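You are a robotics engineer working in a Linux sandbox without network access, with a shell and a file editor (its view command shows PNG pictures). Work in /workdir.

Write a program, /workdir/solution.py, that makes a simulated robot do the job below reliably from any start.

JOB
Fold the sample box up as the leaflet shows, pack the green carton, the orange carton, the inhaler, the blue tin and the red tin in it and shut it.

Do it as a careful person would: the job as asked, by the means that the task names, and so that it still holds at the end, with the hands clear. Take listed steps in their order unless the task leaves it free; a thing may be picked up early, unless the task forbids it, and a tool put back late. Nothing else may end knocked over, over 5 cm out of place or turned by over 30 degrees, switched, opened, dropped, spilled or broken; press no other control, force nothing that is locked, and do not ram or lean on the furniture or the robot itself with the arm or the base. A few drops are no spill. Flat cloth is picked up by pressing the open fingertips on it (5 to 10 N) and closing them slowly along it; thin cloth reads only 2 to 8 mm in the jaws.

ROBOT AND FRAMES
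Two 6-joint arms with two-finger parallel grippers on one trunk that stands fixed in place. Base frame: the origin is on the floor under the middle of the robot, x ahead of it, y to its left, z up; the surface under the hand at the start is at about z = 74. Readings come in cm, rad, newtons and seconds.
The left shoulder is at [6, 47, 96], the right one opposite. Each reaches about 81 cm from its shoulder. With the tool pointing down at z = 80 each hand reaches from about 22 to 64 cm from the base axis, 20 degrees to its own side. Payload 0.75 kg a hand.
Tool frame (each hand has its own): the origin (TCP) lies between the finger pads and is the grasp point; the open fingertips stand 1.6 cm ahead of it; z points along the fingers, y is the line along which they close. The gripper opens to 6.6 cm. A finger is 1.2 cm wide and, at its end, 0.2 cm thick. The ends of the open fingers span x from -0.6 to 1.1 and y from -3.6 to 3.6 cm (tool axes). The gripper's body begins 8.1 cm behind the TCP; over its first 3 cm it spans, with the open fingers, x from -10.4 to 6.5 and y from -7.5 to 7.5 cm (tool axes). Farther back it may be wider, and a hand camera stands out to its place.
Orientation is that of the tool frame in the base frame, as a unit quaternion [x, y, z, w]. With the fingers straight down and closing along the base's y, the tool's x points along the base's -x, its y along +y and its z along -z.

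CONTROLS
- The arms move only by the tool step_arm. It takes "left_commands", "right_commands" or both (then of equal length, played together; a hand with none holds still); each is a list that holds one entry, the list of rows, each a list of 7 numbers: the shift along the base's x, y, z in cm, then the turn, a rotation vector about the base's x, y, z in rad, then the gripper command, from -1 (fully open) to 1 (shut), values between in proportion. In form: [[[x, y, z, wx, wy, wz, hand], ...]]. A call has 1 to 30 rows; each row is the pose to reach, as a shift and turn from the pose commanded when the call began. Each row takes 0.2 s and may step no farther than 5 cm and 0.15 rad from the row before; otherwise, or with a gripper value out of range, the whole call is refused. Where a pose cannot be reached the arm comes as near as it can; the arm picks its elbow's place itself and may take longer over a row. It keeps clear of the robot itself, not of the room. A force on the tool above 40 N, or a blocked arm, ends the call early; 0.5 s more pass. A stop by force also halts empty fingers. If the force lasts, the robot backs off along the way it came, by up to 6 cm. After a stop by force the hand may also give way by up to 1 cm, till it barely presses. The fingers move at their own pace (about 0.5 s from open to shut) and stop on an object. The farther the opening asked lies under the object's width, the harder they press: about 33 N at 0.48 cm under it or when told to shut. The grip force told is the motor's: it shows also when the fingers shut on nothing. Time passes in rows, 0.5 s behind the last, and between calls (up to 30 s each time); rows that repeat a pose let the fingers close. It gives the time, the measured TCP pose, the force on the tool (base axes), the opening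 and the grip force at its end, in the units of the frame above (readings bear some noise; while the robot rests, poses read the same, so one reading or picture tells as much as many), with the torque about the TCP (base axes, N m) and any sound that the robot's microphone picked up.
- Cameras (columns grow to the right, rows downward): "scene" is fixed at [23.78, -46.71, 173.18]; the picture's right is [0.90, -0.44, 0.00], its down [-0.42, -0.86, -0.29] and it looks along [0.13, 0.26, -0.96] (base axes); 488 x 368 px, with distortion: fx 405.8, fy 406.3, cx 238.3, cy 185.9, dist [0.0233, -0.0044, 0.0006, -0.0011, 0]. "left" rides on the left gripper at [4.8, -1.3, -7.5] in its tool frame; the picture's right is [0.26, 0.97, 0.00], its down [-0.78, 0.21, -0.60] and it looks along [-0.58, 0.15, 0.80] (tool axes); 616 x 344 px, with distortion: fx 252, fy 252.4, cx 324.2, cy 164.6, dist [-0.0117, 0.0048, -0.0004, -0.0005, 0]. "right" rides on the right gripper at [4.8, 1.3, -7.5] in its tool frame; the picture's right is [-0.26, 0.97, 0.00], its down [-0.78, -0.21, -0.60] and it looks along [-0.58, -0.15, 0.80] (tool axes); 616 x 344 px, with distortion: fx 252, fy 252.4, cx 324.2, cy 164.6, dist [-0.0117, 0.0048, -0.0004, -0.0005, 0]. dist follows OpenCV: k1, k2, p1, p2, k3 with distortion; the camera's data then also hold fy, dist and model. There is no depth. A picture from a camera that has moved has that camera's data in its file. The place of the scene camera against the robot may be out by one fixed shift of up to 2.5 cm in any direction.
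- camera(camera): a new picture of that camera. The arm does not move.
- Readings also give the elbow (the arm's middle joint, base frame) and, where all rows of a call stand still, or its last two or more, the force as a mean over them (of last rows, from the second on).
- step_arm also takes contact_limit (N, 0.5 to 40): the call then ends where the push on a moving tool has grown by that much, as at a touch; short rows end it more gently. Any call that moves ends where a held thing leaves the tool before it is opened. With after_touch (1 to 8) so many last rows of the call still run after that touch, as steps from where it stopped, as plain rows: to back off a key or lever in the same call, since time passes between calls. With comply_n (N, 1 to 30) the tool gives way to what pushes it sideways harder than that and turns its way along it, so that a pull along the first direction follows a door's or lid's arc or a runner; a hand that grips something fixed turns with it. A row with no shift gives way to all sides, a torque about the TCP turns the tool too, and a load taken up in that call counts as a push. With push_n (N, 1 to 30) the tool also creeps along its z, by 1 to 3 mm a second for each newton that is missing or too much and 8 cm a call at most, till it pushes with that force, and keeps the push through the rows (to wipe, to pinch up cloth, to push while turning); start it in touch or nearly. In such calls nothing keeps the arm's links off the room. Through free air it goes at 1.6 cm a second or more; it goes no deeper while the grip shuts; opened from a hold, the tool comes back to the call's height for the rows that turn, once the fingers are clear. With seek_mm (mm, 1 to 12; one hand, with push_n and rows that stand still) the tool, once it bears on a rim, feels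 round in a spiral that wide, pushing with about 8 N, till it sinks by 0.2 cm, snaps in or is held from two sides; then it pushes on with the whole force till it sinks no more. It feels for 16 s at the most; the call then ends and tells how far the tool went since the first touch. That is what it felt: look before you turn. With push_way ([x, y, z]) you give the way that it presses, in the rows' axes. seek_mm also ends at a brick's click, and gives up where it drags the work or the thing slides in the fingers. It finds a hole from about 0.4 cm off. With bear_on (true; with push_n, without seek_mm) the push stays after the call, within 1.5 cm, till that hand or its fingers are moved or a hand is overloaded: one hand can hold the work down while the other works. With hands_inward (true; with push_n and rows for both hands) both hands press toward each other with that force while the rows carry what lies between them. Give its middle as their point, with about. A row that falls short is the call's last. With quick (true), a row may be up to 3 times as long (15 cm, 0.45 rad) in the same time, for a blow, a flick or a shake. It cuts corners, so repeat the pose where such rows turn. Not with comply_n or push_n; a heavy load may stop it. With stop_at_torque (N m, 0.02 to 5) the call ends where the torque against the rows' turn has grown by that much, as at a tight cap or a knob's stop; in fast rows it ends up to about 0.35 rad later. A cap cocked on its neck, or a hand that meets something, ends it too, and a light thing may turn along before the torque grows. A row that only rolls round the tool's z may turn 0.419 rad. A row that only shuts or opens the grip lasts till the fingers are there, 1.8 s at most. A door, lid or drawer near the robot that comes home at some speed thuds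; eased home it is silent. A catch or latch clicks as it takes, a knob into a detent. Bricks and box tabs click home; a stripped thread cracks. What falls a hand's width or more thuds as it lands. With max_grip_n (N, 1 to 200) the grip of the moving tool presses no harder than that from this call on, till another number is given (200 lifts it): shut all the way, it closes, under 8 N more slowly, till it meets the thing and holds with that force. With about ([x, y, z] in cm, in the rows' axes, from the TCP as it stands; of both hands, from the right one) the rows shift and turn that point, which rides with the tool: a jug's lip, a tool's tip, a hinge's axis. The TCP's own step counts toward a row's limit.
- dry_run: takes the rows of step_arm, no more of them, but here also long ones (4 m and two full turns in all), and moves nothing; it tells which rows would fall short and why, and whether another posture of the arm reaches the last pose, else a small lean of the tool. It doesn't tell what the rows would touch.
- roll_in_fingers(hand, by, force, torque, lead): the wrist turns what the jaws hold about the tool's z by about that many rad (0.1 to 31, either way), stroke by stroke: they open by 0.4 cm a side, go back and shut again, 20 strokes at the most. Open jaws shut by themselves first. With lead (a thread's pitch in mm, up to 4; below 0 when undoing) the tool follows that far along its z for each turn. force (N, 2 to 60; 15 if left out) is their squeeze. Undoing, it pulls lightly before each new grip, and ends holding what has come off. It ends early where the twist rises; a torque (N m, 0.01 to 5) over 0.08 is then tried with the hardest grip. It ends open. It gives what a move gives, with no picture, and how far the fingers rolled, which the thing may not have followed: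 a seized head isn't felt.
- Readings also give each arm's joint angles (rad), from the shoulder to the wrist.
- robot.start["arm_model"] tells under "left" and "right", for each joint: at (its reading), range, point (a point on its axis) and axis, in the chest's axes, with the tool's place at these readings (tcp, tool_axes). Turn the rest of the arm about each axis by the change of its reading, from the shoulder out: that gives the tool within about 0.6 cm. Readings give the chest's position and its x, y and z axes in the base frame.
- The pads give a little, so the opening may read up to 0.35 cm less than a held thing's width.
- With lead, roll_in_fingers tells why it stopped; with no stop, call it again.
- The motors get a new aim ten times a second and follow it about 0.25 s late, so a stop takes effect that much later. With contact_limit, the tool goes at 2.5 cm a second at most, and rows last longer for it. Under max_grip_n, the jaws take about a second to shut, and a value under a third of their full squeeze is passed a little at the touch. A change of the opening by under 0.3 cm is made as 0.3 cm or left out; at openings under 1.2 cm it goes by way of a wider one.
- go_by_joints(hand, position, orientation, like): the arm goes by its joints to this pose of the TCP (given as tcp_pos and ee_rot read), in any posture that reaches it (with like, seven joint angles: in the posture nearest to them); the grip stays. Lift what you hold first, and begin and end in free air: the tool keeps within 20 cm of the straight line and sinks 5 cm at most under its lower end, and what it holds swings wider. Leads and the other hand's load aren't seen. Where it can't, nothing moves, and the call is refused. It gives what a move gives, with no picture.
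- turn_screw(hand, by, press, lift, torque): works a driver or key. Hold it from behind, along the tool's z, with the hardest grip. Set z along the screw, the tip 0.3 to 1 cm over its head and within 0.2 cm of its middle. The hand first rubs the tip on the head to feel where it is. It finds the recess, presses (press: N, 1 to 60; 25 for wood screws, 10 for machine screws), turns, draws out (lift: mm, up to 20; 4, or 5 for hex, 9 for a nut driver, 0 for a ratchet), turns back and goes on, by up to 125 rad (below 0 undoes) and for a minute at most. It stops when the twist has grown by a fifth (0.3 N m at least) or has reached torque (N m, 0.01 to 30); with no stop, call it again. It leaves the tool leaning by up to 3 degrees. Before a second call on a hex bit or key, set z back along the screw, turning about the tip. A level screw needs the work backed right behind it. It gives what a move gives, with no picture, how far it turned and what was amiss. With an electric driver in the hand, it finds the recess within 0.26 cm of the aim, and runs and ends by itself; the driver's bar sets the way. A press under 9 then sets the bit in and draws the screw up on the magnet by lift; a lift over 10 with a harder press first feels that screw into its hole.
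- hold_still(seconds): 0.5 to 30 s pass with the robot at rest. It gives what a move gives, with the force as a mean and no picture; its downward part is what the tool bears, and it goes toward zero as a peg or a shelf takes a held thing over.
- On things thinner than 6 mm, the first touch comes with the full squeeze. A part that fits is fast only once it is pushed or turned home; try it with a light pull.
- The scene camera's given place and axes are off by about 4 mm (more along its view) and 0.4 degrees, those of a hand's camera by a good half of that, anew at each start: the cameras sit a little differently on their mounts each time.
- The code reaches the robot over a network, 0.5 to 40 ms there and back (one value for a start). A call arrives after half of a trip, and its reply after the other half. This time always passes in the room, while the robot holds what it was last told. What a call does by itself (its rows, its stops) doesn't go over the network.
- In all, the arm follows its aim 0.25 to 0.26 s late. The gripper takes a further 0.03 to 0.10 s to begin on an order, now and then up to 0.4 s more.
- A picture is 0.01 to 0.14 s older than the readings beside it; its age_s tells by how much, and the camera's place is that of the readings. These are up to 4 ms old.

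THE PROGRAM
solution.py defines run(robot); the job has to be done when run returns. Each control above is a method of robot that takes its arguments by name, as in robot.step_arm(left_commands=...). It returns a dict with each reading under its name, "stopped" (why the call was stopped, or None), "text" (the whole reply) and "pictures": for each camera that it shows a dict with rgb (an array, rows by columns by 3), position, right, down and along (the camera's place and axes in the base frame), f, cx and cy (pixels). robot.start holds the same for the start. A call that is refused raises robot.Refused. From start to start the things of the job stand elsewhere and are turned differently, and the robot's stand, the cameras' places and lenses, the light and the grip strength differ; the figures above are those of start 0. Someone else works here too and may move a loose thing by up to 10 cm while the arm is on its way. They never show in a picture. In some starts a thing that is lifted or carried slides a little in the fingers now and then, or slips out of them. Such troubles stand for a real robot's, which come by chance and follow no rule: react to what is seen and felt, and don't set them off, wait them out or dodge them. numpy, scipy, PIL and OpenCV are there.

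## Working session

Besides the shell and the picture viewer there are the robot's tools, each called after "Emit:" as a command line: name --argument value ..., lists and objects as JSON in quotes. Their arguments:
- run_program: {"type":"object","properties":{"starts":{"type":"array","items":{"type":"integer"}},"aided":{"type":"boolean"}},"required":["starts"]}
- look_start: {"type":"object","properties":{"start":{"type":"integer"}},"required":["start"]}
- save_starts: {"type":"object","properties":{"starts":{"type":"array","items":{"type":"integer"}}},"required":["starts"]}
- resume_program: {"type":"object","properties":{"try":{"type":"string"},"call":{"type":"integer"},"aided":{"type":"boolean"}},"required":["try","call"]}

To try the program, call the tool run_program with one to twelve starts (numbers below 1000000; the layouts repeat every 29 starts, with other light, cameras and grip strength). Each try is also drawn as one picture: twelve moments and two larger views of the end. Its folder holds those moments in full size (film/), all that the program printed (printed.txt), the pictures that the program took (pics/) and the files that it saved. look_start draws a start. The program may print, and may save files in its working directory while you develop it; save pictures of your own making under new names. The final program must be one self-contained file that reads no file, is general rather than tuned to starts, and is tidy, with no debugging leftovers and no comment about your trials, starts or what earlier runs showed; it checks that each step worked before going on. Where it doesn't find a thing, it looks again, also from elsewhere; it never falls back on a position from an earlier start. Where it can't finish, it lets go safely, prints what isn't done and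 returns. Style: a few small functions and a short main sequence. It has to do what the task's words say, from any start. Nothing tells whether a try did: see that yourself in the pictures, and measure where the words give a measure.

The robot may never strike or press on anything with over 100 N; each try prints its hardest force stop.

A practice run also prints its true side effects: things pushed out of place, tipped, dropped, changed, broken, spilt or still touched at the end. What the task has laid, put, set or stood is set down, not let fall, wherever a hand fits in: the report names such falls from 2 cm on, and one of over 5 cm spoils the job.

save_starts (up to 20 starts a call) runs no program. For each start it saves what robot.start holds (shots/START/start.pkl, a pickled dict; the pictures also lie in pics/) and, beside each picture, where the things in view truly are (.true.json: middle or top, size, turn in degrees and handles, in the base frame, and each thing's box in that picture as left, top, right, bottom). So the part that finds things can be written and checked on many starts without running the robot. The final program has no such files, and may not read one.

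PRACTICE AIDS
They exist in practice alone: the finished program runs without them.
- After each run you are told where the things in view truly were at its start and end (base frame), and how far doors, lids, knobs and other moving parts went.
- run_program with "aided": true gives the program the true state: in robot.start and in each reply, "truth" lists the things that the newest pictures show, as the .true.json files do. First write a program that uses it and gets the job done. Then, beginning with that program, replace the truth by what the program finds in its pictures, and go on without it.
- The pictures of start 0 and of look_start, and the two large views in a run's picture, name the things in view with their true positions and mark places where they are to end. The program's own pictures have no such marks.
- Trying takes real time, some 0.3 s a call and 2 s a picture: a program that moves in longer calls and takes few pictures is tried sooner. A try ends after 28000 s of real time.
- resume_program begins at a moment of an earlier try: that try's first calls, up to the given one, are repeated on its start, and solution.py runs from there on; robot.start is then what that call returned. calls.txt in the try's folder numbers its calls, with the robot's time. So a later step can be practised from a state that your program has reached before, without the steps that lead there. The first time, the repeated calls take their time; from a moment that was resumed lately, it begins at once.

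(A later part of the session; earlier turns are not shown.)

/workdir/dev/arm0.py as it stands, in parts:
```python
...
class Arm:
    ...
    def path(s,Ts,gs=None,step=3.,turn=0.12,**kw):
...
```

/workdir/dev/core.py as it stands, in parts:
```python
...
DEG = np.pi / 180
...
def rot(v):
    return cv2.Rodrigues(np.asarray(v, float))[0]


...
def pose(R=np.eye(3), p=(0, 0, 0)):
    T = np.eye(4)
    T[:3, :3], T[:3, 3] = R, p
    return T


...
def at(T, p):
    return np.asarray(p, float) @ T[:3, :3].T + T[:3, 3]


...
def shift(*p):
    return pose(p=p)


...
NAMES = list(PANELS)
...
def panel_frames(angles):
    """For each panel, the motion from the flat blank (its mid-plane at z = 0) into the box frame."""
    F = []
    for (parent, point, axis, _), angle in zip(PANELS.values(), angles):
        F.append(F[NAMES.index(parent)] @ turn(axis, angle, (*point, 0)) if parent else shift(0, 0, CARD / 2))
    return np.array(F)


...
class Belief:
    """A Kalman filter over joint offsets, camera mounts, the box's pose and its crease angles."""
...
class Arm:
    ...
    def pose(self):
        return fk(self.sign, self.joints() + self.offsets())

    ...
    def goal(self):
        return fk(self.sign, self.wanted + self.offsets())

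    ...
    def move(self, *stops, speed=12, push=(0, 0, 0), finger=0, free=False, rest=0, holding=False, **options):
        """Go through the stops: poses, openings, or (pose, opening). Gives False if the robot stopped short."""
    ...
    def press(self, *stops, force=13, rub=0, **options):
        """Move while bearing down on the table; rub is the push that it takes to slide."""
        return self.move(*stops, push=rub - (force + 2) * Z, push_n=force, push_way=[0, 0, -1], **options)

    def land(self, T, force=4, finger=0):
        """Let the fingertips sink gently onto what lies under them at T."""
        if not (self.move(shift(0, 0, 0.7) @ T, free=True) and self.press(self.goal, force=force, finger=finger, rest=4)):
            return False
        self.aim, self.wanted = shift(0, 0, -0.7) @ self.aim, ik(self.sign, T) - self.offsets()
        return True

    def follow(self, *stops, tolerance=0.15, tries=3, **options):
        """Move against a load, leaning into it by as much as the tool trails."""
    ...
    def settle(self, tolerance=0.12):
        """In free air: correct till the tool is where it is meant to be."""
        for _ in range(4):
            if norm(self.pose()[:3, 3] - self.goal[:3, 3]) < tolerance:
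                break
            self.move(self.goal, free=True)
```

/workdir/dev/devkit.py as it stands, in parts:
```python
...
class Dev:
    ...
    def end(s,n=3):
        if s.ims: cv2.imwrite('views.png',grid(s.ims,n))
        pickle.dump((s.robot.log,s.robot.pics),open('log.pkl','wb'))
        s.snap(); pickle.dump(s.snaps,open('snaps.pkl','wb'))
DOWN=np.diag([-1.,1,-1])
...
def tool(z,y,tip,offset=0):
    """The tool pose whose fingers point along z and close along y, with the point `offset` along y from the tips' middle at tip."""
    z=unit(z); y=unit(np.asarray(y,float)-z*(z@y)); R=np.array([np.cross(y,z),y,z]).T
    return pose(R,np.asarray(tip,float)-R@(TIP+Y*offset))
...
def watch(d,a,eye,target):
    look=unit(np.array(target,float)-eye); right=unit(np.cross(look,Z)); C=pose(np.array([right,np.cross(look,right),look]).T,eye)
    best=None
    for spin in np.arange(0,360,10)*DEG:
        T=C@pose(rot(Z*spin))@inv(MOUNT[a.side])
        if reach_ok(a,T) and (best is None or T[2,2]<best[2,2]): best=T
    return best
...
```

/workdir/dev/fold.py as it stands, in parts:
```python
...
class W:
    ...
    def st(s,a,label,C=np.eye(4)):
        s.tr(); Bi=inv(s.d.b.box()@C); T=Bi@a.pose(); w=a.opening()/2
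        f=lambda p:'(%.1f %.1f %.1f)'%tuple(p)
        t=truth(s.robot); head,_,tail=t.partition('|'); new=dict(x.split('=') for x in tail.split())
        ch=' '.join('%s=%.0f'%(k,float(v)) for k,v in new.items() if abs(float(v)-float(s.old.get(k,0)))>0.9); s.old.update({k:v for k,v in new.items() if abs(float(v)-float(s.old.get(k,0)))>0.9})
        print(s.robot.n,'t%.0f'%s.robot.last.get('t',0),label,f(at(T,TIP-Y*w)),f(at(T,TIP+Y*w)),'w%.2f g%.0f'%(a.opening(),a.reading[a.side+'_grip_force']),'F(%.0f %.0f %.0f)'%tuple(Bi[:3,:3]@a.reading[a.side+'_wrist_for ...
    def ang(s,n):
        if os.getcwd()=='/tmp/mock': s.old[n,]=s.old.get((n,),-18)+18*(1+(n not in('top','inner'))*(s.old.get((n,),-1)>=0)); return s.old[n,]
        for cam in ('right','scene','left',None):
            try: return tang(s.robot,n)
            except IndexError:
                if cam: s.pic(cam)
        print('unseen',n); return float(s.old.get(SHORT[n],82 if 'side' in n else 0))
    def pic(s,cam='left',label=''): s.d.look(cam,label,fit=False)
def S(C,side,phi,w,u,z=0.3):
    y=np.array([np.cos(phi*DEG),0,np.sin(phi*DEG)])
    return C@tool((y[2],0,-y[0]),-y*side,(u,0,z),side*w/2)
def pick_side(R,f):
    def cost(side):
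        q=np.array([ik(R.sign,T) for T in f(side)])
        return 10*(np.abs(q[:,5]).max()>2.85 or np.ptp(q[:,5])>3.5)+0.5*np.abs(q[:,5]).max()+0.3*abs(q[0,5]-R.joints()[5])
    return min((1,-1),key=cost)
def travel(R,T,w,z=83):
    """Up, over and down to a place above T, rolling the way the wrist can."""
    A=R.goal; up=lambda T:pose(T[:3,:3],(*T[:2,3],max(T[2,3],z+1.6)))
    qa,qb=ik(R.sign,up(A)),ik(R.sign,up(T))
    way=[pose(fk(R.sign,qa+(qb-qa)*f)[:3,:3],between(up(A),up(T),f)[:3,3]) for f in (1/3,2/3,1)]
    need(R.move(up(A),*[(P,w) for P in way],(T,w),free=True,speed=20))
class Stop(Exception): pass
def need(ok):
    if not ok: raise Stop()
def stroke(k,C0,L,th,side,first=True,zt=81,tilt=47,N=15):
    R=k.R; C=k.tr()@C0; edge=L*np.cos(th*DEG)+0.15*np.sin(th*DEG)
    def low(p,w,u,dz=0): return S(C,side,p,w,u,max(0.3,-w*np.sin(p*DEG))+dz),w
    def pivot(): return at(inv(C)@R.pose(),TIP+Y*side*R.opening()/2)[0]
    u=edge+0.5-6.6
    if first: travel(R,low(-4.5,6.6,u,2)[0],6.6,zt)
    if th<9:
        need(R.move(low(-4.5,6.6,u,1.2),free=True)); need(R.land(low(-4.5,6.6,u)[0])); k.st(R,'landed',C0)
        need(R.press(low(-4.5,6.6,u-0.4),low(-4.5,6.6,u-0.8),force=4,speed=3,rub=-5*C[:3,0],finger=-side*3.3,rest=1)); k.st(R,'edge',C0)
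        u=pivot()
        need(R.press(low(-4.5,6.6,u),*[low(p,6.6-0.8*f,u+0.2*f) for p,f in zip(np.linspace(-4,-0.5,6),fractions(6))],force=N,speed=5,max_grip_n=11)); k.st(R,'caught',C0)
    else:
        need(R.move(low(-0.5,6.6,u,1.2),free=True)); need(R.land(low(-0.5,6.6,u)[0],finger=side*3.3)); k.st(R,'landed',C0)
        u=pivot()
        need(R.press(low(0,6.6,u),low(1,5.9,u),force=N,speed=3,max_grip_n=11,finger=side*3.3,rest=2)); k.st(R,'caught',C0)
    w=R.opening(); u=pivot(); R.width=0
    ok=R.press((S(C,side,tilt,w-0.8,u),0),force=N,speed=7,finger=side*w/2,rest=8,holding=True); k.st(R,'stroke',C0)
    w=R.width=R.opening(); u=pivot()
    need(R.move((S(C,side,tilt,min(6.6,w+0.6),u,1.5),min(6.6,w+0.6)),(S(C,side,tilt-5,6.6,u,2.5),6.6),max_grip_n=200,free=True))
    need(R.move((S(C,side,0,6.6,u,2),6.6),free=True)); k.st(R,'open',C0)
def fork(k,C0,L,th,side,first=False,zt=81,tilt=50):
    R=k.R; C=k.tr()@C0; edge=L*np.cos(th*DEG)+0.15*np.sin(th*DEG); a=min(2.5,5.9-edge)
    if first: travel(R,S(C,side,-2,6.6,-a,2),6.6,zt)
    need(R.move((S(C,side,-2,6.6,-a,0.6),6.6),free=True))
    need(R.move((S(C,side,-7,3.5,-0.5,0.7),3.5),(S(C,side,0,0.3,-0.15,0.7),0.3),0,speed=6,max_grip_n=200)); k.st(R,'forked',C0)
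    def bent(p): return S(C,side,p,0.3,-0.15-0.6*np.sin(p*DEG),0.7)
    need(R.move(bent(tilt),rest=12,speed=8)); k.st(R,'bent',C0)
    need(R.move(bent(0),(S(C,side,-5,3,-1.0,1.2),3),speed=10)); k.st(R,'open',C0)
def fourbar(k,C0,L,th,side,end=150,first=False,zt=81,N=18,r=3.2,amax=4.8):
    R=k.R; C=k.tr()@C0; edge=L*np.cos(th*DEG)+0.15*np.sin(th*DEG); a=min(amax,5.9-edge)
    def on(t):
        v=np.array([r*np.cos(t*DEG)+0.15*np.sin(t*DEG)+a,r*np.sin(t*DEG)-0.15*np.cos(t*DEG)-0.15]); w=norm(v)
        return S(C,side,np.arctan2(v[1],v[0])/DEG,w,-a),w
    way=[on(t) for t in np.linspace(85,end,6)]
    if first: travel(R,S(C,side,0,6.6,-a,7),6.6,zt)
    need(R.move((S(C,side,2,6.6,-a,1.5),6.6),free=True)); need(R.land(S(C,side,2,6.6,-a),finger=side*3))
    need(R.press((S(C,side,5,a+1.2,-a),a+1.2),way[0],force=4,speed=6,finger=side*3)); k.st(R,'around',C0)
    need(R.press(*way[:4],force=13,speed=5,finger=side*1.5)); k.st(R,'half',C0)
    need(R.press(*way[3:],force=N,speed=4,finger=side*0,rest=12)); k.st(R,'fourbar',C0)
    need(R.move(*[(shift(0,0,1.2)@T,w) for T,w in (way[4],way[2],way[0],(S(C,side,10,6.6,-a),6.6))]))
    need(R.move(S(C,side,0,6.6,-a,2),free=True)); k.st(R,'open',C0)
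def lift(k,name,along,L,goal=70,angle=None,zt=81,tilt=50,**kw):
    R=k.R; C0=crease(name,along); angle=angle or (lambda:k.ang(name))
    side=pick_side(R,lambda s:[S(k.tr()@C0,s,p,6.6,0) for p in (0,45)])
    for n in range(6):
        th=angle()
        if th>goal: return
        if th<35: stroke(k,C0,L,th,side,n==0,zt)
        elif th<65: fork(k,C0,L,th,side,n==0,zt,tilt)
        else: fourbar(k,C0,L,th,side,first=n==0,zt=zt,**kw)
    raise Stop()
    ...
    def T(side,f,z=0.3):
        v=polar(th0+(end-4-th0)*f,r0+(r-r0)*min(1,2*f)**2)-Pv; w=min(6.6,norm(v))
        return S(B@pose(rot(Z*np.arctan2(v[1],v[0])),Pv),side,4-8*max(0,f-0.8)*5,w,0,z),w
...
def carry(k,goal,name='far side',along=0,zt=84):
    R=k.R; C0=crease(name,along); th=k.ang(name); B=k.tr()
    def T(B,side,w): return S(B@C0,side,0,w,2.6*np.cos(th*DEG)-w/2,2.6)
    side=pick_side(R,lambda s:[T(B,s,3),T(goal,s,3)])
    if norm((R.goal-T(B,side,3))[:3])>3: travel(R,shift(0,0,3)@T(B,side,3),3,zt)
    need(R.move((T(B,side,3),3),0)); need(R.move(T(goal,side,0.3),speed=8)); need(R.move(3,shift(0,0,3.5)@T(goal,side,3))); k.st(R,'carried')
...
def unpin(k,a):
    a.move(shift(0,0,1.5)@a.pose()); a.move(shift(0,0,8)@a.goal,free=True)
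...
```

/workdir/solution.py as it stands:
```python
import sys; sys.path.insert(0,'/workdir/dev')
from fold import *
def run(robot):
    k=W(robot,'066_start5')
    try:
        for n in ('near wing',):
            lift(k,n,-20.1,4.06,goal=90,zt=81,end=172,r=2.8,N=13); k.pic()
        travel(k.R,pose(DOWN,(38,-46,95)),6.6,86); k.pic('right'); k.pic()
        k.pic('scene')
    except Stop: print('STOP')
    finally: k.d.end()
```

Emit:
resume_program --try "066_start5" --call 390 --aided true

```text
start 5: the program ran to its end; ended at 631 s after 10 calls; force stops 1, the hardest at 40 N; side effects: ws box right dust is still touched; picture: runs/068_start5/film.png
truly, at the start (base frame, cm): sample box middle [37.1, -15.0, 74.1], turned -174.0 degrees; green carton middle [53.1, 24.6, 75.8], turned -61.0 degrees; sample box inside top [37.1, -15.2, 74.3], turned -174.0 degrees; orange carton middle [47.3, 21.4, 75.8], turned -61.0 degrees; inhaler middle [41.5, 17.7, 75.8], turned -61.0 degrees; blue tin middle [33.6, 18.1, 75.8], turned -61.0 degrees; red tin middle [37.1, 11.6, 75.8], turned -61.0 degrees; sample box front wall middle [36.0, -5.5, 74.1], turned to -0.0 degrees (shut 90.0, open 0.0); sample box wall top middle [35.7, -2.7, 74.1], turned to -0.0 degrees (shut 90.0, open 0.0); sample box inner wall middle [35.4, 0.0, 74.1], turned to 0.0 degrees (shut 90.0, open 0.0); sample box right front ear middle [24.5, -6.6, 74.1], turned to -0.0 degrees (shut 90.0, open 0.0); sample box right side middle [25.5, -16.3, 74.1], turned to 0.0 degrees (shut 90.0, open 0.0); sample box left front ear middle [47.5, -4.1, 74.1], turned to -0.0 degrees (shut 90.0, open 0.0); sample box left side middle [48.6, -13.8, 74.1], turned to 0.0 degrees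 (shut 90.0, open 0.0); sample box back wall middle [38.2, -24.6, 74.1], turned to -0.0 degrees (shut 90.0, open 0.0); sample box right back ear middle [26.6, -25.8, 74.1], turned to 0.0 degrees (shut 90.0, open 0.0)
truly, at the end (base frame, cm): sample box middle [37.3, -12.7, 74.2], turned -172.0 degrees; green carton middle [53.1, 24.6, 75.8], turned -61.0 degrees; sample box inside top [37.4, -12.9, 74.3], turned -172.0 degrees; orange carton middle [47.3, 21.4, 75.8], turned -61.0 degrees; blue tin middle [33.6, 18.1, 75.8], turned -61.0 degrees; red tin middle [37.1, 11.6, 75.8], turned -61.0 degrees; sample box right lid wing middle [30.3, -33.0, 75.6], turned to 49.5 degrees (shut 90.0, open 0.0); sample box lid middle [40.1, -31.2, 74.1], turned to 0.0 degrees (shut 90.0, open 0.0); sample box lid flap middle [41.1, -38.6, 76.0], turned to 64.8 degrees (shut 90.0, open 0.0); sample box right back ear middle [31.9, -21.6, 76.6], turned to 65.0 degrees (shut 90.0, open 0.0); sample box back wall middle [38.7, -22.2, 74.2], turned to -0.0 degrees (shut 90.0, open 0.0); sample box wall top middle [36.4, -5.9, 79.1], turned to 82.1 degrees (shut 90.0, open 0.0); sample box left lid wing middle [48.5, -30.3, 76.0], turned to 96.8 degrees (shut 90.0, open 0.0); sample box inner wall middle [36.4, -6.3, 76.7], turned to 97.0 degrees (shut 90.0, open 0.0); sample box front wall middle [36.3, -5.6, 76.6], turned to 89.5 degrees (shut 90.0, open 0.0); sample box right side middle [28.2, -14.0, 76.6], turned to 88.9 degrees (shut 90.0, open 0.0)
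truly, parts that move: sample box front wall turns from 90 (shut) to 0 (open) degrees: -0 at the start, -0 to 89.5 on the way, 89.5 at the end; sample box wall top turns from 90 (shut) to 0 (open) degrees: -0 at the start, -0 to 82.1 on the way, 82.1 at the end; sample box inner wall turns from 90 (shut) to 0 (open) degrees: 0 at the start, 0 to 97 on the way, 97 at the end; sample box right front ear turns from 90 (shut) to 0 (open) degrees: -0 at the start, -0 to 89.6 on the way, 89.6 at the end; sample box right side turns from 90 (shut) to 0 (open) degrees: 0 at the start, 0 to 88.9 on the way, 88.9 at the end; sample box left front ear turns from 90 (shut) to 0 (open) degrees: -0 at the start, -0 to -0 on the way, -0 at the end; sample box left side turns from 90 (shut) to 0 (open) degrees: 0 at the start, 0 to 0 on the way, 0 at the end; sample box back wall turns from 90 (shut) to 0 (open) degrees: -0 at the start, -0.1 to -0 on the way, -0 at the end
```

```bash
cd /workdir; r=$(ls -d runs/* | tail -1); echo $r; cat $r/log.txt
```

```text
runs/068_start5
resumed at 389
393 t620 landed (-2.1 0.2 0.2) (4.5 0.2 0.2) w6.59 g0 F(-2 -0 7) [36.8, -13.1, 74.2] 7  front=90 top=82 inner=97 flap=65 FW=97 NFE=90 NBE=65 NW=27
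394 t622 caught (-2.1 0.2 0.2) (3.8 0.2 0.3) w5.98 g1 F(4 2 22) [36.7, -13.1, 74.2] 7  NS=89
395 t625 stroke (-0.5 0.3 0.5) (1.4 0.3 2.7) w2.89 g9 F(3 1 20) [36.7, -13.0, 74.2] 7  FBE=70 NW=87
397 t629 open (-0.1 0.2 2.1) (6.5 0.1 2.1) w6.58 g0 F(-5 -2 -4) [37.1, -12.8, 74.2] 7  NW=46
  ! 399 stopped in row 6 (right hand): the force on the tool passed its limit at 40 N (t []
STOP
```

```bash
cd /workdir; cat > dev/tips.py <<'E'
import sys,pickle; sys.path.insert(0,'/workdir/dev')
from fold import *
log,pics=pickle.load(open(f'/workdir/runs/{sys.argv[1]}/log.pkl','rb')); sn=pickle.load(open(f'/workdir/runs/{sys.argv[1]}/snaps.pkl','rb'))
for n,name,kw,r in log:
    if int(sys.argv[2])<=n<=int(sys.argv[3]) and name=='step_arm':
        for sd,key in (('right','R'),('left','L')):
            if sd+'_commands' not in kw: continue
            s=sn[n]; x=s['x'][Belief.JOINTS[sd]]; q=np.delete(r[sd+'_joint angles'],2); T=fk(SIGN[sd],q+x); G=fk(SIGN[sd],s[key]['wanted']+x); w=r[sd+'_gripper_width']/2
            print(n,sd[0],at(T,TIP-Y*w),at(T,TIP+Y*w),'miss',at(T,TIP)-at(G,TIP),'q',q,'F',r[sd+'_wrist_force'],(r['stopped'] or '')[:30])
            if len(sys.argv)>4: print(np.array(kw[sd+'_commands'][0]))
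E
python dev/tips.py 068_start5 396 398;python dev/tips.py 068_start5 399 399 v
```

```text
396 r [ 31.82 -34.09  76.15] [ 26.96 -34.68  80.55] miss [ 0.05 -0.12 -0.36] q [ 0.36  0.58  1.87  0.19  1.45 -1.44] F [8.1, 2.8, -5.0] 
397 r [ 31.81 -33.96  76.05] [ 25.28 -34.74  76.1 ] miss [0.04 0.02 0.07] q [ 0.51  0.21  2.44  0.02  0.54 -1.19] F [4.8, 2.6, -4.3] 
398 r [ 34.14 -33.41  74.69] [ 27.63 -34.32  74.47] miss [-0.02  0.04  0.1 ] q [ 0.5   0.29  2.39 -0.01  0.47 -1.2 ] F [-4.6, -2.3, 2.9] 
399 r [ 32.09 -33.79  74.8 ] [ 30.2  -34.05  74.63] miss [0. 0. 0.] q [ 0.5   0.27  2.43 -0.07  0.41 -1.13] F [3.2, 0.8, 1.4] stopped in row 6 (right hand):
[[-0.34 -0.03  0.37  0.01 -0.04 -0.   -1.  ]
 [-0.51 -0.1   0.33  0.01 -0.07 -0.   -0.69]
 [-0.68 -0.18  0.29  0.01 -0.1  -0.   -0.37]
 [-0.24 -0.13 -0.01  0.   -0.04 -0.01 -0.06]
 [ 0.21  0.01  0.11  0.    0.   -0.01  0.26]
 [ 0.66  0.13  0.23 -0.    0.04 -0.01  0.59]
 [ 0.66  0.13  0.23 -0.    0.04 -0.01  0.91]
 [ 0.66  0.13  0.23 -0.    0.04 -0.01  1.  ]]
```

```bash
cd /workdir; sed -i 's/if th<35: stroke(k,C0,L,th,side,n==0,zt)/if th<60: stroke(k,C0,L,th,side,n==0,zt)/; s/elif th<65: fork(k,C0,L,th,side,n==0,zt,tilt)/elif th<0: pass/' dev/fold.py; sed -i "s/066_start5/068_start5/" solution.py
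```

```text
(no output)
```

Emit:
resume_program --try "068_start5" --call 398 --aided true

```text
start 5: the program ran to its end; ended at 676 s after 29 calls; force stops 0; side effects: none; picture: runs/069_start5/film.png
truly, at the start (base frame, cm): sample box middle [37.1, -15.0, 74.1], turned -174.0 degrees; green carton middle [53.1, 24.6, 75.8], turned -61.0 degrees; sample box inside top [37.1, -15.2, 74.3], turned -174.0 degrees; orange carton middle [47.3, 21.4, 75.8], turned -61.0 degrees; inhaler middle [41.5, 17.7, 75.8], turned -61.0 degrees; blue tin middle [33.6, 18.1, 75.8], turned -61.0 degrees; red tin middle [37.1, 11.6, 75.8], turned -61.0 degrees; sample box front wall middle [36.0, -5.5, 74.1], turned to -0.0 degrees (shut 90.0, open 0.0); sample box wall top middle [35.7, -2.7, 74.1], turned to -0.0 degrees (shut 90.0, open 0.0); sample box inner wall middle [35.4, 0.0, 74.1], turned to 0.0 degrees (shut 90.0, open 0.0); sample box right front ear middle [24.5, -6.6, 74.1], turned to -0.0 degrees (shut 90.0, open 0.0); sample box right side middle [25.5, -16.3, 74.1], turned to 0.0 degrees (shut 90.0, open 0.0); sample box left front ear middle [47.5, -4.1, 74.1], turned to -0.0 degrees (shut 90.0, open 0.0); sample box left side middle [48.6, -13.8, 74.1], turned to 0.0 degrees (shut 90.0, open 0.0); sample box back wall middle [38.2, -24.6, 74.1], turned to -0.0 degrees (shut 90.0, open 0.0); sample box right back ear middle [26.6, -25.8, 74.1], turned to 0.0 degrees (shut 90.0, open 0.0)
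truly, at the end (base frame, cm): sample box middle [37.7, -11.5, 74.2], turned -169.0 degrees; green carton middle [53.1, 24.6, 75.8], turned -61.0 degrees; sample box inside top [37.7, -11.7, 74.3], turned -169.0 degrees; orange carton middle [47.3, 21.4, 75.8], turned -61.0 degrees; blue tin middle [33.6, 18.1, 75.8], turned -61.0 degrees; red tin middle [37.1, 11.6, 75.8], turned -61.0 degrees; sample box wall top middle [36.4, -4.8, 79.1], turned to 82.2 degrees (shut 90.0, open 0.0); sample box inner wall middle [36.4, -5.2, 76.7], turned to 96.9 degrees (shut 90.0, open 0.0); sample box front wall middle [36.3, -4.5, 76.6], turned to 89.5 degrees (shut 90.0, open 0.0); sample box lid flap middle [42.8, -37.2, 76.0], turned to 64.7 degrees (shut 90.0, open 0.0); sample box right side middle [28.7, -13.3, 76.6], turned to 88.8 degrees (shut 90.0, open 0.0); sample box left side middle [46.7, -9.7, 76.6], turned to 89.4 degrees (shut 90.0, open 0.0); sample box right lid wing middle [33.0, -31.8, 76.0], turned to 92.9 degrees (shut 90.0, open 0.0); sample box right back ear middle [32.7, -20.6, 76.6], turned to 65.0 degrees (shut 90.0, open 0.0); sample box left back ear middle [45.7, -17.8, 76.6], turned to 69.5 degrees (shut 90.0, open 0.0); sample box lid middle [41.4, -29.9, 74.2], turned to -0.0 degrees (shut 90.0, open 0.0)
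truly, parts that move: sample box front wall turns from 90 (shut) to 0 (open) degrees: -0 at the start, -0 to 89.5 on the way, 89.5 at the end; sample box wall top turns from 90 (shut) to 0 (open) degrees: -0 at the start, -0 to 82.2 on the way, 82.2 at the end; sample box inner wall turns from 90 (shut) to 0 (open) degrees: 0 at the start, 0 to 97 on the way, 96.9 at the end; sample box right front ear turns from 90 (shut) to 0 (open) degrees: -0 at the start, -0 to 89.6 on the way, 89.6 at the end; sample box right side turns from 90 (shut) to 0 (open) degrees: 0 at the start, 0 to 88.9 on the way, 88.8 at the end; sample box left front ear turns from 90 (shut) to 0 (open) degrees: -0 at the start, -0 to -0 on the way, -0 at the end; sample box left side turns from 90 (shut) to 0 (open) degrees: 0 at the start, 0 to 89.4 on the way, 89.4 at the end; sample box back wall turns from 90 (shut) to 0 (open) degrees: -0 at the start, -1.1 to -0 on the way, 0 at the end
```

```bash
cd /workdir; r=$(ls -d runs/* | tail -1); echo $r; cat $r/log.txt
```

```text
runs/069_start5
resumed at 397
401 t634 landed (-2.9 0.3 0.3) (3.7 0.3 0.3) w6.58 g0 F(-3 -0 6) [37.1, -12.8, 74.2] 7  front=90 top=82 inner=97 flap=65 FW=97 NFE=90 NBE=65 NW=46
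402 t636 caught (-3.0 0.4 0.2) (2.9 0.4 0.3) w5.92 g2 F(1 3 19) [37.1, -12.8, 74.2] 7  FBE=70
403 t640 stroke (-0.8 0.4 0.4) (-0.6 0.4 0.6) w0.23 g11 F(6 1 18) [36.9, -12.8, 74.2] 7  NW=138
405 t643 open (-4.8 0.5 1.7) (1.8 0.8 1.8) w6.60 g0 F(-5 -3 -5) [33.6, -13.0, 82.2] 8 tilt 58  back=-1 lid=-2 FS=89 NW=73
409 t648 around (-0.4 0.5 0.3) (4.5 0.4 2.9) w5.51 g0 F(4 1 7) [36.8, -12.1, 74.2] 7  
410 t650 half (-0.4 0.5 0.3) (2.1 0.5 2.1) w3.09 g0 F(6 1 12) [36.7, -12.2, 74.2] 6  
411 t654 fourbar (-0.3 0.5 0.2) (1.3 0.5 0.6) w1.68 g0 F(0 -1 16) [36.8, -12.2, 74.2] 6  NW=78
413 t658 open (-0.4 0.2 2.3) (6.2 -0.0 2.3) w6.58 g0 F(-6 -1 -6) [37.0, -12.1, 74.1] 7  NS=89 NW=74
417 t662 around (-4.4 0.2 0.3) (0.7 0.2 3.0) w5.75 g0 F(9 2 10) [36.9, -12.1, 74.2] 7  NW=85
418 t664 half (-4.1 0.2 0.3) (-1.5 0.2 2.2) w3.16 g0 F(11 3 11) [36.9, -12.1, 74.2] 7  NW=124
419 t668 fourbar (-4.1 0.1 0.2) (-2.3 0.1 0.7) w1.89 g0 F(0 -1 17) [36.9, -12.1, 74.2] 7  NW=166
421 t672 open (-2.4 0.0 2.5) (4.2 -0.4 2.5) w6.60 g0 F(-6 -2 -5) [37.7, -11.5, 74.2] 11  NW=93
```

```bash
cd /workdir; python - <<'E'
s=open('dev/fold.py').read()
a=s.index("    need(R.move((S(C,side,tilt,min(6.6,w+0.6),u,1.5)"); b=s.index("def fork(")
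s=s[:a]+'''    w=min(6.6,w+1)
    need(R.press((S(C,side,tilt,w,u),w),(S(C,side,3,6.6,u),6.6),force=3,finger=side*3,max_grip_n=200,speed=8))
    need(R.move((S(C,side,0,6.6,u,2),6.6),free=True)); k.st(R,'open',C0)
'''+s[b:]
s=s.replace("need(R.move(*[(shift(0,0,1.2)@T,w) for T,w in (way[4],way[2],way[0],(S(C,side,10,6.6,-a),6.6))]))","need(R.press(way[4],way[2],way[0],(S(C,side,10,6.6,-a),6.6),force=3,finger=side*2,speed=8))")
s+='''
def leaning(deg): return np.array([0,-np.sin(deg*DEG),-np.cos(deg*DEG)])
def lidframe(back,lid):
    a=np.zeros(len(NAMES)); a[NAMES.index('back')]=back*DEG; a[NAMES.index('lid')]=lid*DEG
    return panel_frames(a)[NAMES.index('lid')]
def hold(k,v=-1,lean=35):
    L=k.L; B=k.tr()
    f=lambda s:B@tool(leaning(lean),s*X,(-9.15,v,2.6)); T=f(pick_side(L,lambda s:[f(s)])); print('hold x axis',T[:3,0])
    travel(L,T@shift(0,0,-5),3,84); L.settle(0.2); need(L.move(T,0,max_grip_n=200)); need(L.press(T,force=10,rest=4,bear_on=True)); k.st(L,'held')
def raise_lid(k,lean=-45,end=92):
    R=k.R; B=k.tr(); th=k.ang('far wing')
    def f(s,b,l=0): return B@lidframe(b,l)@tool(leaning(lean),s*X,(8.68+2.4*np.cos(th*DEG),-19.5,2.0))
    s=pick_side(R,lambda s:[f(s,0),f(s,90)]); T=f(s,0); print('x axis',T[:3,0])
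    travel(R,T@shift(0,0,-5),3,84); R.settle(0.2); need(R.move(T,0,max_grip_n=200)); k.st(R,'pinched')
    for b in (20,45,70,end):
        need(R.move(f(s,b-10,4),f(s,b,4),speed=8,holding=True)); k.st(R,'raised')
    need(R.move(*[f(s,b,2) for b in (80,65,52)],speed=10)); k.st(R,'back')
    need(R.move(3,R.goal@shift(0,0,-6))); k.st(R,'let go')
def let_go(k,a,d=6):
    need(a.move(3,a.goal@shift(0,0,-d),free=True))
def backstop(k,lean=45,z=4):
    L=k.L; B=k.tr()
    f=lambda s:B@tool(leaning(lean),s*X,(0,7.5,z)); T=f(pick_side(L,lambda s:[f(s)]))
    travel(L,shift(*B[:3,1]*2)@T,6.6,84); L.settle(0.2); need(L.move(T,speed=5)); k.st(L,'backstop')
def shut(k,rho=4.6):
    R=k.R; B=k.tr(); b0,l0=k.ang('back'),k.ang('lid')
    def f(s,b,l,gap=0):
        return B@tool(leaning(-65+35*max(0,b+l-70)/110),s*X,at(lidframe(b,l),(0,-12.04-rho,-0.25-gap)))
    s=pick_side(R,lambda s:[f(s,b0,l0),f(s,90,90)]); T=f(s,b0,l0,1); print('x axis',T[:3,0])
    travel(R,shift(*B[:3,1]*-11)@T,6.6,97); need(R.move(T,free=True)); R.settle(0.2)
    for b,l in ((b0,l0),(70,l0+3),(90,l0+8),(90,30),(90,45),(90,60),(90,70),(90,80),(90,90)):
        ok=R.follow(f(s,b,l),speed=6,tries=2); k.st(R,'%d %d'%(b,l)); need(ok)
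        if l in(45,70,90): k.pic('left'); k.pic('right')
'''
open('dev/fold.py','w').write(s)
E
cat > solution.py <<'E'
import sys; sys.path.insert(0,'/workdir/dev')
from fold import *
def run(robot):
    k=W(robot,'069_start5')
    try:
        lift(k,'flap',0,3.99,goal=90,zt=82,end=176,r=2.8,N=13); k.pic()
        travel(k.L,pose(DOWN,(30,18,102)),6.6,92)
        carry(k,pose(rot(Z*8*DEG),(32,-14,74)))
        travel(k.R,pose(DOWN,(38,-36,95)),6.6,86); k.pic('right')
        hold(k); k.pic(); raise_lid(k); let_go(k,k.L); k.pic()
        backstop(k); k.pic(); shut(k)
        k.R.move(shift(0,0,1)@k.R.goal); k.st(k.R,'up');k.R.move(shift(0,0,8)@k.R.goal); k.st(k.R,'up'); k.pic();k.pic('right'); k.st(k.R,'end')
    except Stop: print('STOP')
    finally: k.d.end()
E
python dev/mock.py 069_start5 425 | tail -5; tail -3 runs/069_start5/calls.txt
```

```text
call 475 right LIMIT [ 0.88  1.29  0.2  -0.78  2.18  1.97]
call 476 right LIMIT [ 0.79  1.19  0.2  -0.57  2.07  1.96]
mock ok; calls 517 t 797
425 676.0 s camera
426 676.0 s camera
427 676.0 s camera
```

Emit:
resume_program --try "069_start5" --call 427 --aided true

```text
start 5: the program ran to its end; ended at 731 s after 27 calls; force stops 0; side effects: none; picture: runs/070_start5/film.png
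truly, at the start (base frame, cm): sample box middle [37.1, -15.0, 74.1], turned -174.0 degrees; green carton middle [53.1, 24.6, 75.8], turned -61.0 degrees; sample box inside top [37.1, -15.2, 74.3], turned -174.0 degrees; orange carton middle [47.3, 21.4, 75.8], turned -61.0 degrees; inhaler middle [41.5, 17.7, 75.8], turned -61.0 degrees; blue tin middle [33.6, 18.1, 75.8], turned -61.0 degrees; red tin middle [37.1, 11.6, 75.8], turned -61.0 degrees; sample box front wall middle [36.0, -5.5, 74.1], turned to -0.0 degrees (shut 90.0, open 0.0); sample box wall top middle [35.7, -2.7, 74.1], turned to -0.0 degrees (shut 90.0, open 0.0); sample box inner wall middle [35.4, 0.0, 74.1], turned to 0.0 degrees (shut 90.0, open 0.0); sample box right front ear middle [24.5, -6.6, 74.1], turned to -0.0 degrees (shut 90.0, open 0.0); sample box right side middle [25.5, -16.3, 74.1], turned to 0.0 degrees (shut 90.0, open 0.0); sample box left front ear middle [47.5, -4.1, 74.1], turned to -0.0 degrees (shut 90.0, open 0.0); sample box left side middle [48.6, -13.8, 74.1], turned to 0.0 degrees (shut 90.0, open 0.0); sample box back wall middle [38.2, -24.6, 74.1], turned to -0.0 degrees (shut 90.0, open 0.0); sample box right back ear middle [26.6, -25.8, 74.1], turned to 0.0 degrees (shut 90.0, open 0.0)
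truly, at the end (base frame, cm): sample box middle [31.3, -14.3, 74.2], turned -173.0 degrees; green carton middle [53.1, 24.6, 75.8], turned -61.0 degrees; sample box inside top [31.3, -14.5, 74.3], turned -173.0 degrees; orange carton middle [47.3, 21.4, 75.8], turned -61.0 degrees; inhaler middle [41.5, 17.7, 75.8], turned -61.0 degrees; blue tin middle [33.6, 18.1, 75.8], turned -61.0 degrees; red tin middle [37.1, 11.6, 75.8], turned -61.0 degrees; sample box right side middle [22.2, -15.5, 76.6], turned to 88.8 degrees (shut 90.0, open 0.0); sample box right back ear middle [25.7, -23.1, 76.7], turned to 65.0 degrees (shut 90.0, open 0.0); sample box wall top middle [30.4, -7.5, 79.1], turned to 82.3 degrees (shut 90.0, open 0.0); sample box inner wall middle [30.5, -7.9, 76.7], turned to 96.8 degrees (shut 90.0, open 0.0); sample box back wall middle [32.6, -23.8, 74.2], turned to -0.3 degrees (shut 90.0, open 0.0); sample box left back ear middle [38.9, -21.1, 76.6], turned to 69.5 degrees (shut 90.0, open 0.0); sample box left side middle [40.4, -13.1, 76.6], turned to 89.3 degrees (shut 90.0, open 0.0); sample box lid flap middle [34.6, -39.2, 76.1], turned to 97.5 degrees (shut 90.0, open 0.0); sample box left lid wing middle [42.2, -32.0, 76.0], turned to 96.7 degrees (shut 90.0, open 0.0)
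truly, parts that move: sample box front wall turns from 90 (shut) to 0 (open) degrees: -0 at the start, -0 to 89.5 on the way, 89.5 at the end; sample box wall top turns from 90 (shut) to 0 (open) degrees: -0 at the start, -0 to 82.3 on the way, 82.3 at the end; sample box inner wall turns from 90 (shut) to 0 (open) degrees: 0 at the start, 0 to 97 on the way, 96.8 at the end; sample box right front ear turns from 90 (shut) to 0 (open) degrees: -0 at the start, -0 to 89.6 on the way, 89.6 at the end; sample box right side turns from 90 (shut) to 0 (open) degrees: 0 at the start, 0 to 88.9 on the way, 88.8 at the end; sample box left front ear turns from 90 (shut) to 0 (open) degrees: -0 at the start, -0 to -0 on the way, -0 at the end; sample box left side turns from 90 (shut) to 0 (open) degrees: 0 at the start, 0 to 89.4 on the way, 89.3 at the end; sample box back wall turns from 90 (shut) to 0 (open) degrees: -0 at the start, -1.1 to -0 on the way, -0.3 at the end
```

```bash
cd /workdir; r=$(ls -d runs/* | tail -1); echo $r; cat $r/log.txt
```

```text
runs/070_start5
resumed at 423
428 t684 around (0.8 -0.2 3.0) (-3.7 -0.2 0.3) w5.24 g0 F(4 -7 10) [37.7, -11.4, 74.2] 11  front=90 top=82 inner=97 flap=90 FBE=70 FW=97 NBE=65 NW=93
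429 t686 half (-0.9 -0.4 2.0) (-2.8 -0.4 0.3) w2.57 g0 F(4 -5 14) [37.7, -11.1, 74.2] 11  flap=124
430 t690 fourbar (-1.2 -0.3 1.1) (-2.8 -0.3 0.8) w1.62 g16 F(5 -4 14) [37.7, -11.1, 74.2] 11  flap=142
432 t694 open (6.0 0.3 2.7) (-0.6 0.2 2.6) w6.60 g0 F(-1 8 -4) [37.1, -8.1, 74.2] 11  flap=80 NS=89 NFE=90
436 t699 around (0.6 -0.2 3.0) (-4.7 -0.2 0.3) w5.92 g0 F(3 -6 9) [37.2, -8.2, 74.2] 11  flap=91
437 t700 half (-1.6 -0.2 2.1) (-4.3 -0.3 0.3) w3.25 g0 F(3 -1 12) [37.2, -8.2, 74.2] 11  flap=132
438 t705 fourbar (-2.3 -0.2 0.5) (-4.4 -0.2 0.3) w2.15 g2 F(1 5 15) [37.2, -8.2, 74.2] 11  flap=172
440 t709 open (2.1 0.3 2.8) (-4.5 0.2 2.7) w6.58 g0 F(-3 9 -5) [37.1, -7.8, 74.2] 10  flap=98
446 t722 carried (11.0 0.2 6.2) (8.0 0.2 6.2) w2.99 g0 F(1 2 -5) [31.3, -14.3, 74.2] 7  FS=89
hold x axis [-0.11  0.81 -0.57]
  ! 450  ["left hand out of reach, approached as far as the arm can: row 2 (row 2: the arm would meet the robot's body; short by 0.9 cm and 0.0 rad)"]
STOP
```

```bash
cd /workdir; python - <<'E'
s=open('dev/fold.py').read()
s+='''
def hold(k,u=-3.5,v=-0.5,lean=30):
    L=k.L; B=k.tr()
    f=lambda s:B@tool(leaning(lean),s*X,(u,v,0.45)); T=f(pick_side(L,lambda s:[f(s)])); print('hold x axis',T[:3,0])
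    travel(L,T@shift(0,0,-8),3,84); L.settle(0.2); need(L.land(T)); need(L.press(T,force=14,rest=4,bear_on=True)); k.st(L,'held')
'''
open('dev/fold.py','w').write(s)
E
cat > solution.py <<'E'
import sys; sys.path.insert(0,'/workdir/dev')
from fold import *
def run(robot):
    k=W(robot,'070_start5')
    try:
        hold(k); k.pic(); raise_lid(k); let_go(k,k.L,9); k.pic()
        backstop(k); k.pic(); shut(k)
        k.R.move(shift(0,0,1)@k.R.goal); k.st(k.R,'up');k.R.move(shift(0,0,8)@k.R.goal); k.st(k.R,'up'); k.pic();k.pic('right'); k.st(k.R,'end')
    except Stop: print('STOP')
    finally: k.d.end()
E
tail -9 runs/070_start5/calls.txt; python dev/mock.py 070_start5 448 | tail -5; 
```

```text
446 712.5 s step_arm
447 716.9 s step_arm
448 719.1 s step_arm
449 720.9 s step_arm
450 722.4 s step_arm
451 726.5 s step_arm
452 726.5 s camera
453 730.0 s step_arm
454 730.9 s step_arm
mock ok; calls 507 t 790
```

Emit:
resume_program --try "070_start5" --call 452 --aided true

```text
start 5: the program ran to its end; ended at 765 s after 25 calls; force stops 1, the hardest at 46 N; side effects: none; picture: runs/071_start5/film.png
truly, at the start (base frame, cm): sample box middle [37.1, -15.0, 74.1], turned -174.0 degrees; green carton middle [53.1, 24.6, 75.8], turned -61.0 degrees; sample box inside top [37.1, -15.2, 74.3], turned -174.0 degrees; orange carton middle [47.3, 21.4, 75.8], turned -61.0 degrees; inhaler middle [41.5, 17.7, 75.8], turned -61.0 degrees; blue tin middle [33.6, 18.1, 75.8], turned -61.0 degrees; red tin middle [37.1, 11.6, 75.8], turned -61.0 degrees; sample box front wall middle [36.0, -5.5, 74.1], turned to -0.0 degrees (shut 90.0, open 0.0); sample box wall top middle [35.7, -2.7, 74.1], turned to -0.0 degrees (shut 90.0, open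 0.0); sample box inner wall middle [35.4, 0.0, 74.1], turned to 0.0 degrees (shut 90.0, open 0.0); sample box right front ear middle [24.5, -6.6, 74.1], turned to -0.0 degrees (shut 90.0, open 0.0); sample box right side middle [25.5, -16.3, 74.1], turned to 0.0 degrees (shut 90.0, open 0.0); sample box left front ear middle [47.5, -4.1, 74.1], turned to -0.0 degrees (shut 90.0, open 0.0); sample box left side middle [48.6, -13.8, 74.1], turned to 0.0 degrees (shut 90.0, open 0.0); sample box back wall middle [38.2, -24.6, 74.1], turned to -0.0 degrees (shut 90.0, open 0.0); sample box right back ear middle [26.6, -25.8, 74.1], turned to 0.0 degrees (shut 90.0, open 0.0)
truly, at the end (base frame, cm): sample box middle [31.2, -14.6, 74.1], turned -172.0 degrees; green carton middle [53.1, 24.6, 75.8], turned -61.0 degrees; sample box inside top [31.3, -14.7, 74.3], turned -172.0 degrees; orange carton middle [47.3, 21.4, 75.8], turned -61.0 degrees; inhaler middle [41.5, 17.7, 75.8], turned -61.0 degrees; blue tin middle [33.6, 18.1, 75.8], turned -61.0 degrees; red tin middle [37.1, 11.6, 75.8], turned -61.0 degrees; sample box wall top middle [30.3, -7.8, 79.1], turned to 82.3 degrees (shut 90.0, open 0.0); sample box front wall middle [30.2, -7.5, 76.6], turned to 89.5 degrees (shut 90.0, open 0.0); sample box inner wall middle [30.3, -8.2, 76.7], turned to 96.7 degrees (shut 90.0, open 0.0); sample box lid flap middle [34.7, -39.4, 76.1], turned to 97.4 degrees (shut 90.0, open 0.0); sample box lid middle [33.9, -33.1, 74.1], turned to -0.0 degrees (shut 90.0, open 0.0); sample box left side middle [40.3, -13.3, 76.6], turned to 89.3 degrees (shut 90.0, open 0.0); sample box right side middle [22.1, -15.9, 76.6], turned to 88.8 degrees (shut 90.0, open 0.0); sample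 box right lid wing middle [25.4, -34.6, 76.0], turned to 92.7 degrees (shut 90.0, open 0.0); sample box left lid wing middle [42.3, -32.2, 76.0], turned to 97.0 degrees (shut 90.0, open 0.0)
truly, parts that move: sample box front wall turns from 90 (shut) to 0 (open) degrees: -0 at the start, -0 to 89.5 on the way, 89.5 at the end; sample box wall top turns from 90 (shut) to 0 (open) degrees: -0 at the start, -0 to 82.3 on the way, 82.3 at the end; sample box inner wall turns from 90 (shut) to 0 (open) degrees: 0 at the start, 0 to 96.9 on the way, 96.7 at the end; sample box right front ear turns from 90 (shut) to 0 (open) degrees: -0 at the start, -0 to 89.6 on the way, 89.6 at the end; sample box right side turns from 90 (shut) to 0 (open) degrees: 0 at the start, 0 to 88.8 on the way, 88.8 at the end; sample box left front ear turns from 90 (shut) to 0 (open) degrees: -0 at the start, -0 to -0 on the way, -0 at the end; sample box left side turns from 90 (shut) to 0 (open) degrees: 0 at the start, 0 to 89.4 on the way, 89.3 at the end; sample box back wall turns from 90 (shut) to 0 (open) degrees: -0 at the start, -0.7 to 0.1 on the way, 0 at the end
```

```bash
cd /workdir; r=$(ls -d runs/* | tail -1); echo $r; cat $r/log.txt
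```

```text
runs/071_start5
resumed at 447
hold x axis [-0.11  0.86 -0.5 ]
451 t734 held (-5.0 -0.4 0.7) (-2.0 -0.4 0.7) w3.02 g0 F(2 -9 17) [31.3, -14.3, 74.1] 7  front=90 top=82 inner=97 flap=98 FS=89 FBE=70 NS=89 NBE=65
unseen far wing
x axis [-0.09  0.7   0.71]
457 t741 pinched (11.0 -19.6 2.0) (11.0 -19.6 2.0) w0.00 g21 F(-1 0 3) [31.3, -14.3, 74.1] 7  FW=97 NFE=90
458 t742 raised (11.1 -17.7 6.8) (11.1 -17.7 6.8) w0.00 g20 F(1 1 -5) [31.3, -14.3, 74.1] 7  
459 t744 raised (11.0 -13.9 10.6) (11.0 -13.9 10.6) w0.00 g20 F(-8 -5 0) [31.3, -14.3, 74.1] 7  
460 t745 raised (10.9 -8.8 12.5) (10.9 -8.8 12.5) w0.00 g20 F(-8 -5 -1) [31.3, -14.3, 74.1] 7  
461 t746 raised (11.0 -4.2 12.2) (11.0 -4.2 12.2) w0.00 g21 F(-12 -11 0) [31.3, -14.2, 74.1] 7  
462 t749 back (11.2 -13.1 11.1) (11.2 -13.1 11.1) w0.00 g21 F(10 5 -2) [31.3, -14.2, 74.1] 7  
463 t750 let go (9.6 -12.0 17.1) (12.6 -12.0 17.1) w3.00 g0 F(1 0 -5) [31.3, -14.2, 74.1] 7  
467 t760 backstop (3.4 7.8 3.8) (-3.2 7.8 3.9) w6.59 g0 F(-2 7 4) [31.2, -14.5, 74.2] 8  
unseen lid
x axis [-0.06  0.42  0.91]
  ! 472 stopped in row 22 (right hand): the force on the tool passed its limit at 46 N ( []
STOP
```

```bash
cd /workdir; sed -i "s/B=k.tr(); th=k.ang('far wing')/B=k.tr(); th=93/; s/B=k.tr(); b0,l0=k.ang('back'),k.ang('lid')/B=k.tr(); b0,l0=k.ang('back') or 48,k.ang('lid') or 3/" dev/fold.py
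```

```text
(no output)
```

Emit:
resume_program --try "070_start5" --call 452 --aided true

```text
start 5: the program ran to its end; ended at 750 s after 13 calls; force stops 1, the hardest at 40 N; side effects: ws box is still touched; picture: runs/072_start5/film.png
truly, at the start (base frame, cm): sample box middle [37.1, -15.0, 74.1], turned -174.0 degrees; green carton middle [53.1, 24.6, 75.8], turned -61.0 degrees; sample box inside top [37.1, -15.2, 74.3], turned -174.0 degrees; orange carton middle [47.3, 21.4, 75.8], turned -61.0 degrees; inhaler middle [41.5, 17.7, 75.8], turned -61.0 degrees; blue tin middle [33.6, 18.1, 75.8], turned -61.0 degrees; red tin middle [37.1, 11.6, 75.8], turned -61.0 degrees; sample box front wall middle [36.0, -5.5, 74.1], turned to -0.0 degrees (shut 90.0, open 0.0); sample box wall top middle [35.7, -2.7, 74.1], turned to -0.0 degrees (shut 90.0, open 0.0); sample box inner wall middle [35.4, 0.0, 74.1], turned to 0.0 degrees (shut 90.0, open 0.0); sample box right front ear middle [24.5, -6.6, 74.1], turned to -0.0 degrees (shut 90.0, open 0.0); sample box right side middle [25.5, -16.3, 74.1], turned to 0.0 degrees (shut 90.0, open 0.0); sample box left front ear middle [47.5, -4.1, 74.1], turned to -0.0 degrees (shut 90.0, open 0.0); sample box left side middle [48.6, -13.8, 74.1], turned to 0.0 degrees (shut 90.0, open 0.0); sample box back wall middle [38.2, -24.6, 74.1], turned to -0.0 degrees (shut 90.0, open 0.0); sample box right back ear middle [26.6, -25.8, 74.1], turned to 0.0 degrees (shut 90.0, open 0.0)
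truly, at the end (base frame, cm): sample box middle [31.0, -13.6, 74.1], turned -172.0 degrees; green carton middle [53.1, 24.6, 75.8], turned -61.0 degrees; orange carton middle [47.3, 21.4, 75.8], turned -61.0 degrees; inhaler middle [41.5, 17.7, 75.8], turned -61.0 degrees; blue tin middle [33.6, 18.1, 75.8], turned -61.0 degrees; red tin middle [37.1, 11.6, 75.8], turned -61.0 degrees; sample box right side middle [21.9, -14.9, 76.6], turned to 88.6 degrees (shut 90.0, open 0.0); sample box right front ear middle [23.8, -7.7, 76.7], turned to 89.9 degrees (shut 90.0, open 0.0); sample box inner wall middle [30.1, -7.1, 76.7], turned to 96.8 degrees (shut 90.0, open 0.0); sample box front wall middle [30.0, -6.4, 76.6], turned to 89.5 degrees (shut 90.0, open 0.0); sample box wall top middle [30.0, -6.8, 79.1], turned to 82.3 degrees (shut 90.0, open 0.0); sample box left lid wing middle [42.1, -29.1, 79.4], turned to 88.8 degrees (shut 90.0, open 0.0); sample box right back ear middle [25.5, -22.3, 76.7], turned to 67.4 degrees (shut 90.0, open 0.0); sample box back wall middle [32.4, -23.1, 74.1], turned to 0.0 degrees (shut 90.0, open 0.0); sample box left back ear middle [38.7, -20.3, 76.7], turned to 69.8 degrees (shut 90.0, open 0.0); sample box lid flap middle [34.1, -35.5, 82.9], turned to 93.4 degrees (shut 90.0, open 0.0)
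truly, parts that move: sample box front wall turns from 90 (shut) to 0 (open) degrees: -0 at the start, -0 to 89.5 on the way, 89.5 at the end; sample box wall top turns from 90 (shut) to 0 (open) degrees: -0 at the start, -0 to 82.3 on the way, 82.3 at the end; sample box inner wall turns from 90 (shut) to 0 (open) degrees: 0 at the start, 0 to 96.8 on the way, 96.8 at the end; sample box right front ear turns from 90 (shut) to 0 (open) degrees: -0 at the start, -0 to 90 on the way, 89.9 at the end; sample box right side turns from 90 (shut) to 0 (open) degrees: 0 at the start, 0 to 88.8 on the way, 88.6 at the end; sample box left front ear turns from 90 (shut) to 0 (open) degrees: -0 at the start, -0 to -0 on the way, -0 at the end; sample box left side turns from 90 (shut) to 0 (open) degrees: 0 at the start, 0 to 89.3 on the way, 89.3 at the end; sample box back wall turns from 90 (shut) to 0 (open) degrees: -0 at the start, -0.3 to 0.1 on the way, 0 at the end
```

```bash
cd /workdir; r=$(ls -d runs/* | tail -1); echo $r; cat $r/log.txt
```

```text
runs/072_start5
resumed at 447
hold x axis [-0.11  0.86 -0.5 ]
451 t734 held (-5.1 -0.3 0.5) (-2.1 -0.3 0.5) w3.02 g0 F(3 -7 17) [31.3, -14.3, 74.1] 7  front=90 top=82 inner=97 flap=98 FS=89 FBE=70 NS=89 NBE=65
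x axis [-0.09  0.7   0.71]
454 t741 pinched (8.8 -19.6 2.1) (9.0 -19.6 2.1) w0.20 g27 F(0 1 3) [31.3, -14.3, 74.1] 7  FW=91 NFE=90
455 t742 raised (8.8 -17.8 6.2) (9.0 -17.8 6.2) w0.20 g27 F(3 1 -13) [31.2, -14.4, 74.3] 6 tilt 1  lid=15 FW=90
456 t744 raised (8.8 -15.1 10.0) (9.0 -15.1 10.0) w0.20 g27 F(-7 -6 -7) [31.2, -14.3, 74.9] 7 tilt 6  lid=35
457 t745 raised (8.8 -11.3 12.0) (9.0 -11.3 12.0) w0.20 g27 F(-8 -13 -6) [31.4, -14.0, 75.4] 8 tilt 10  lid=57 FW=88 NBE=66
458 t746 raised (8.9 -8.3 11.6) (9.1 -8.3 11.6) w0.20 g28 F(-11 -20 -6) [31.6, -13.5, 75.5] 11 tilt 11  lid=79 FW=84
459 t749 back (8.3 -14.0 10.8) (8.5 -14.0 10.9) w0.20 g28 F(13 5 -7) [31.2, -13.9, 75.3] 10 tilt 6  lid=45 flap=93 FW=85 NBE=67
  ! 460 stopped in row 2 (left hand): the force on the tool passed its limit at 40 N (th []
STOP
```

```bash
cd /workdir; python - <<'E'
s=open('dev/fold.py').read()
s+='''
def spread(k,su,phi=25):
    R=k.R; C=k.tr()@pose(rot(Z*(90-9*su)*DEG),(su*6.0,-9.9,0))
    side=pick_side(R,lambda s:[S(C,s,phi,6.6,0)])
    travel(R,S(C,side,phi,0.2,0,6.5),0.2,84); R.settle(0.2); need(R.land(S(C,side,phi,0.2,0))); k.st(R,'landed')
    need(R.press((S(C,side,phi,6.6,0),6.6),force=10,finger=side*2,speed=4,rest=10)); k.st(R,'spread')
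    need(R.press((S(C,side,phi,3,0),3),force=4,finger=side*2,speed=6))
    need(R.move(shift(0,0,7)@R.goal,free=True)); k.st(R,'up')
'''
open('dev/fold.py','w').write(s)
E
cat > solution.py <<'E'
import sys; sys.path.insert(0,'/workdir/dev')
from fold import *
def run(robot):
    k=W(robot,'070_start5')
    try:
        travel(k.L,watch(k.d,k.L,np.array([28,6,104.]),(32,-20,74)),6.6,92); k.pic()
        spread(k,1); k.pic(); spread(k,-1); k.pic()
        travel(k.R,pose(DOWN,(38,-36,95)),6.6,86); k.pic('right')
        hold(k); k.pic(); raise_lid(k); unpin(k,k.L); k.pic()
        backstop(k); k.pic(); shut(k)
        k.R.move(shift(0,0,1)@k.R.goal); k.st(k.R,'up');k.R.move(shift(0,0,8)@k.R.goal); k.st(k.R,'up'); k.pic();k.pic('right'); k.st(k.R,'end')
    except Stop: print('STOP')
    finally: k.d.end()
E
python dev/mock.py 070_start5 448 | tail -5; 
```

```text
mock ok; calls 531 t 820
```

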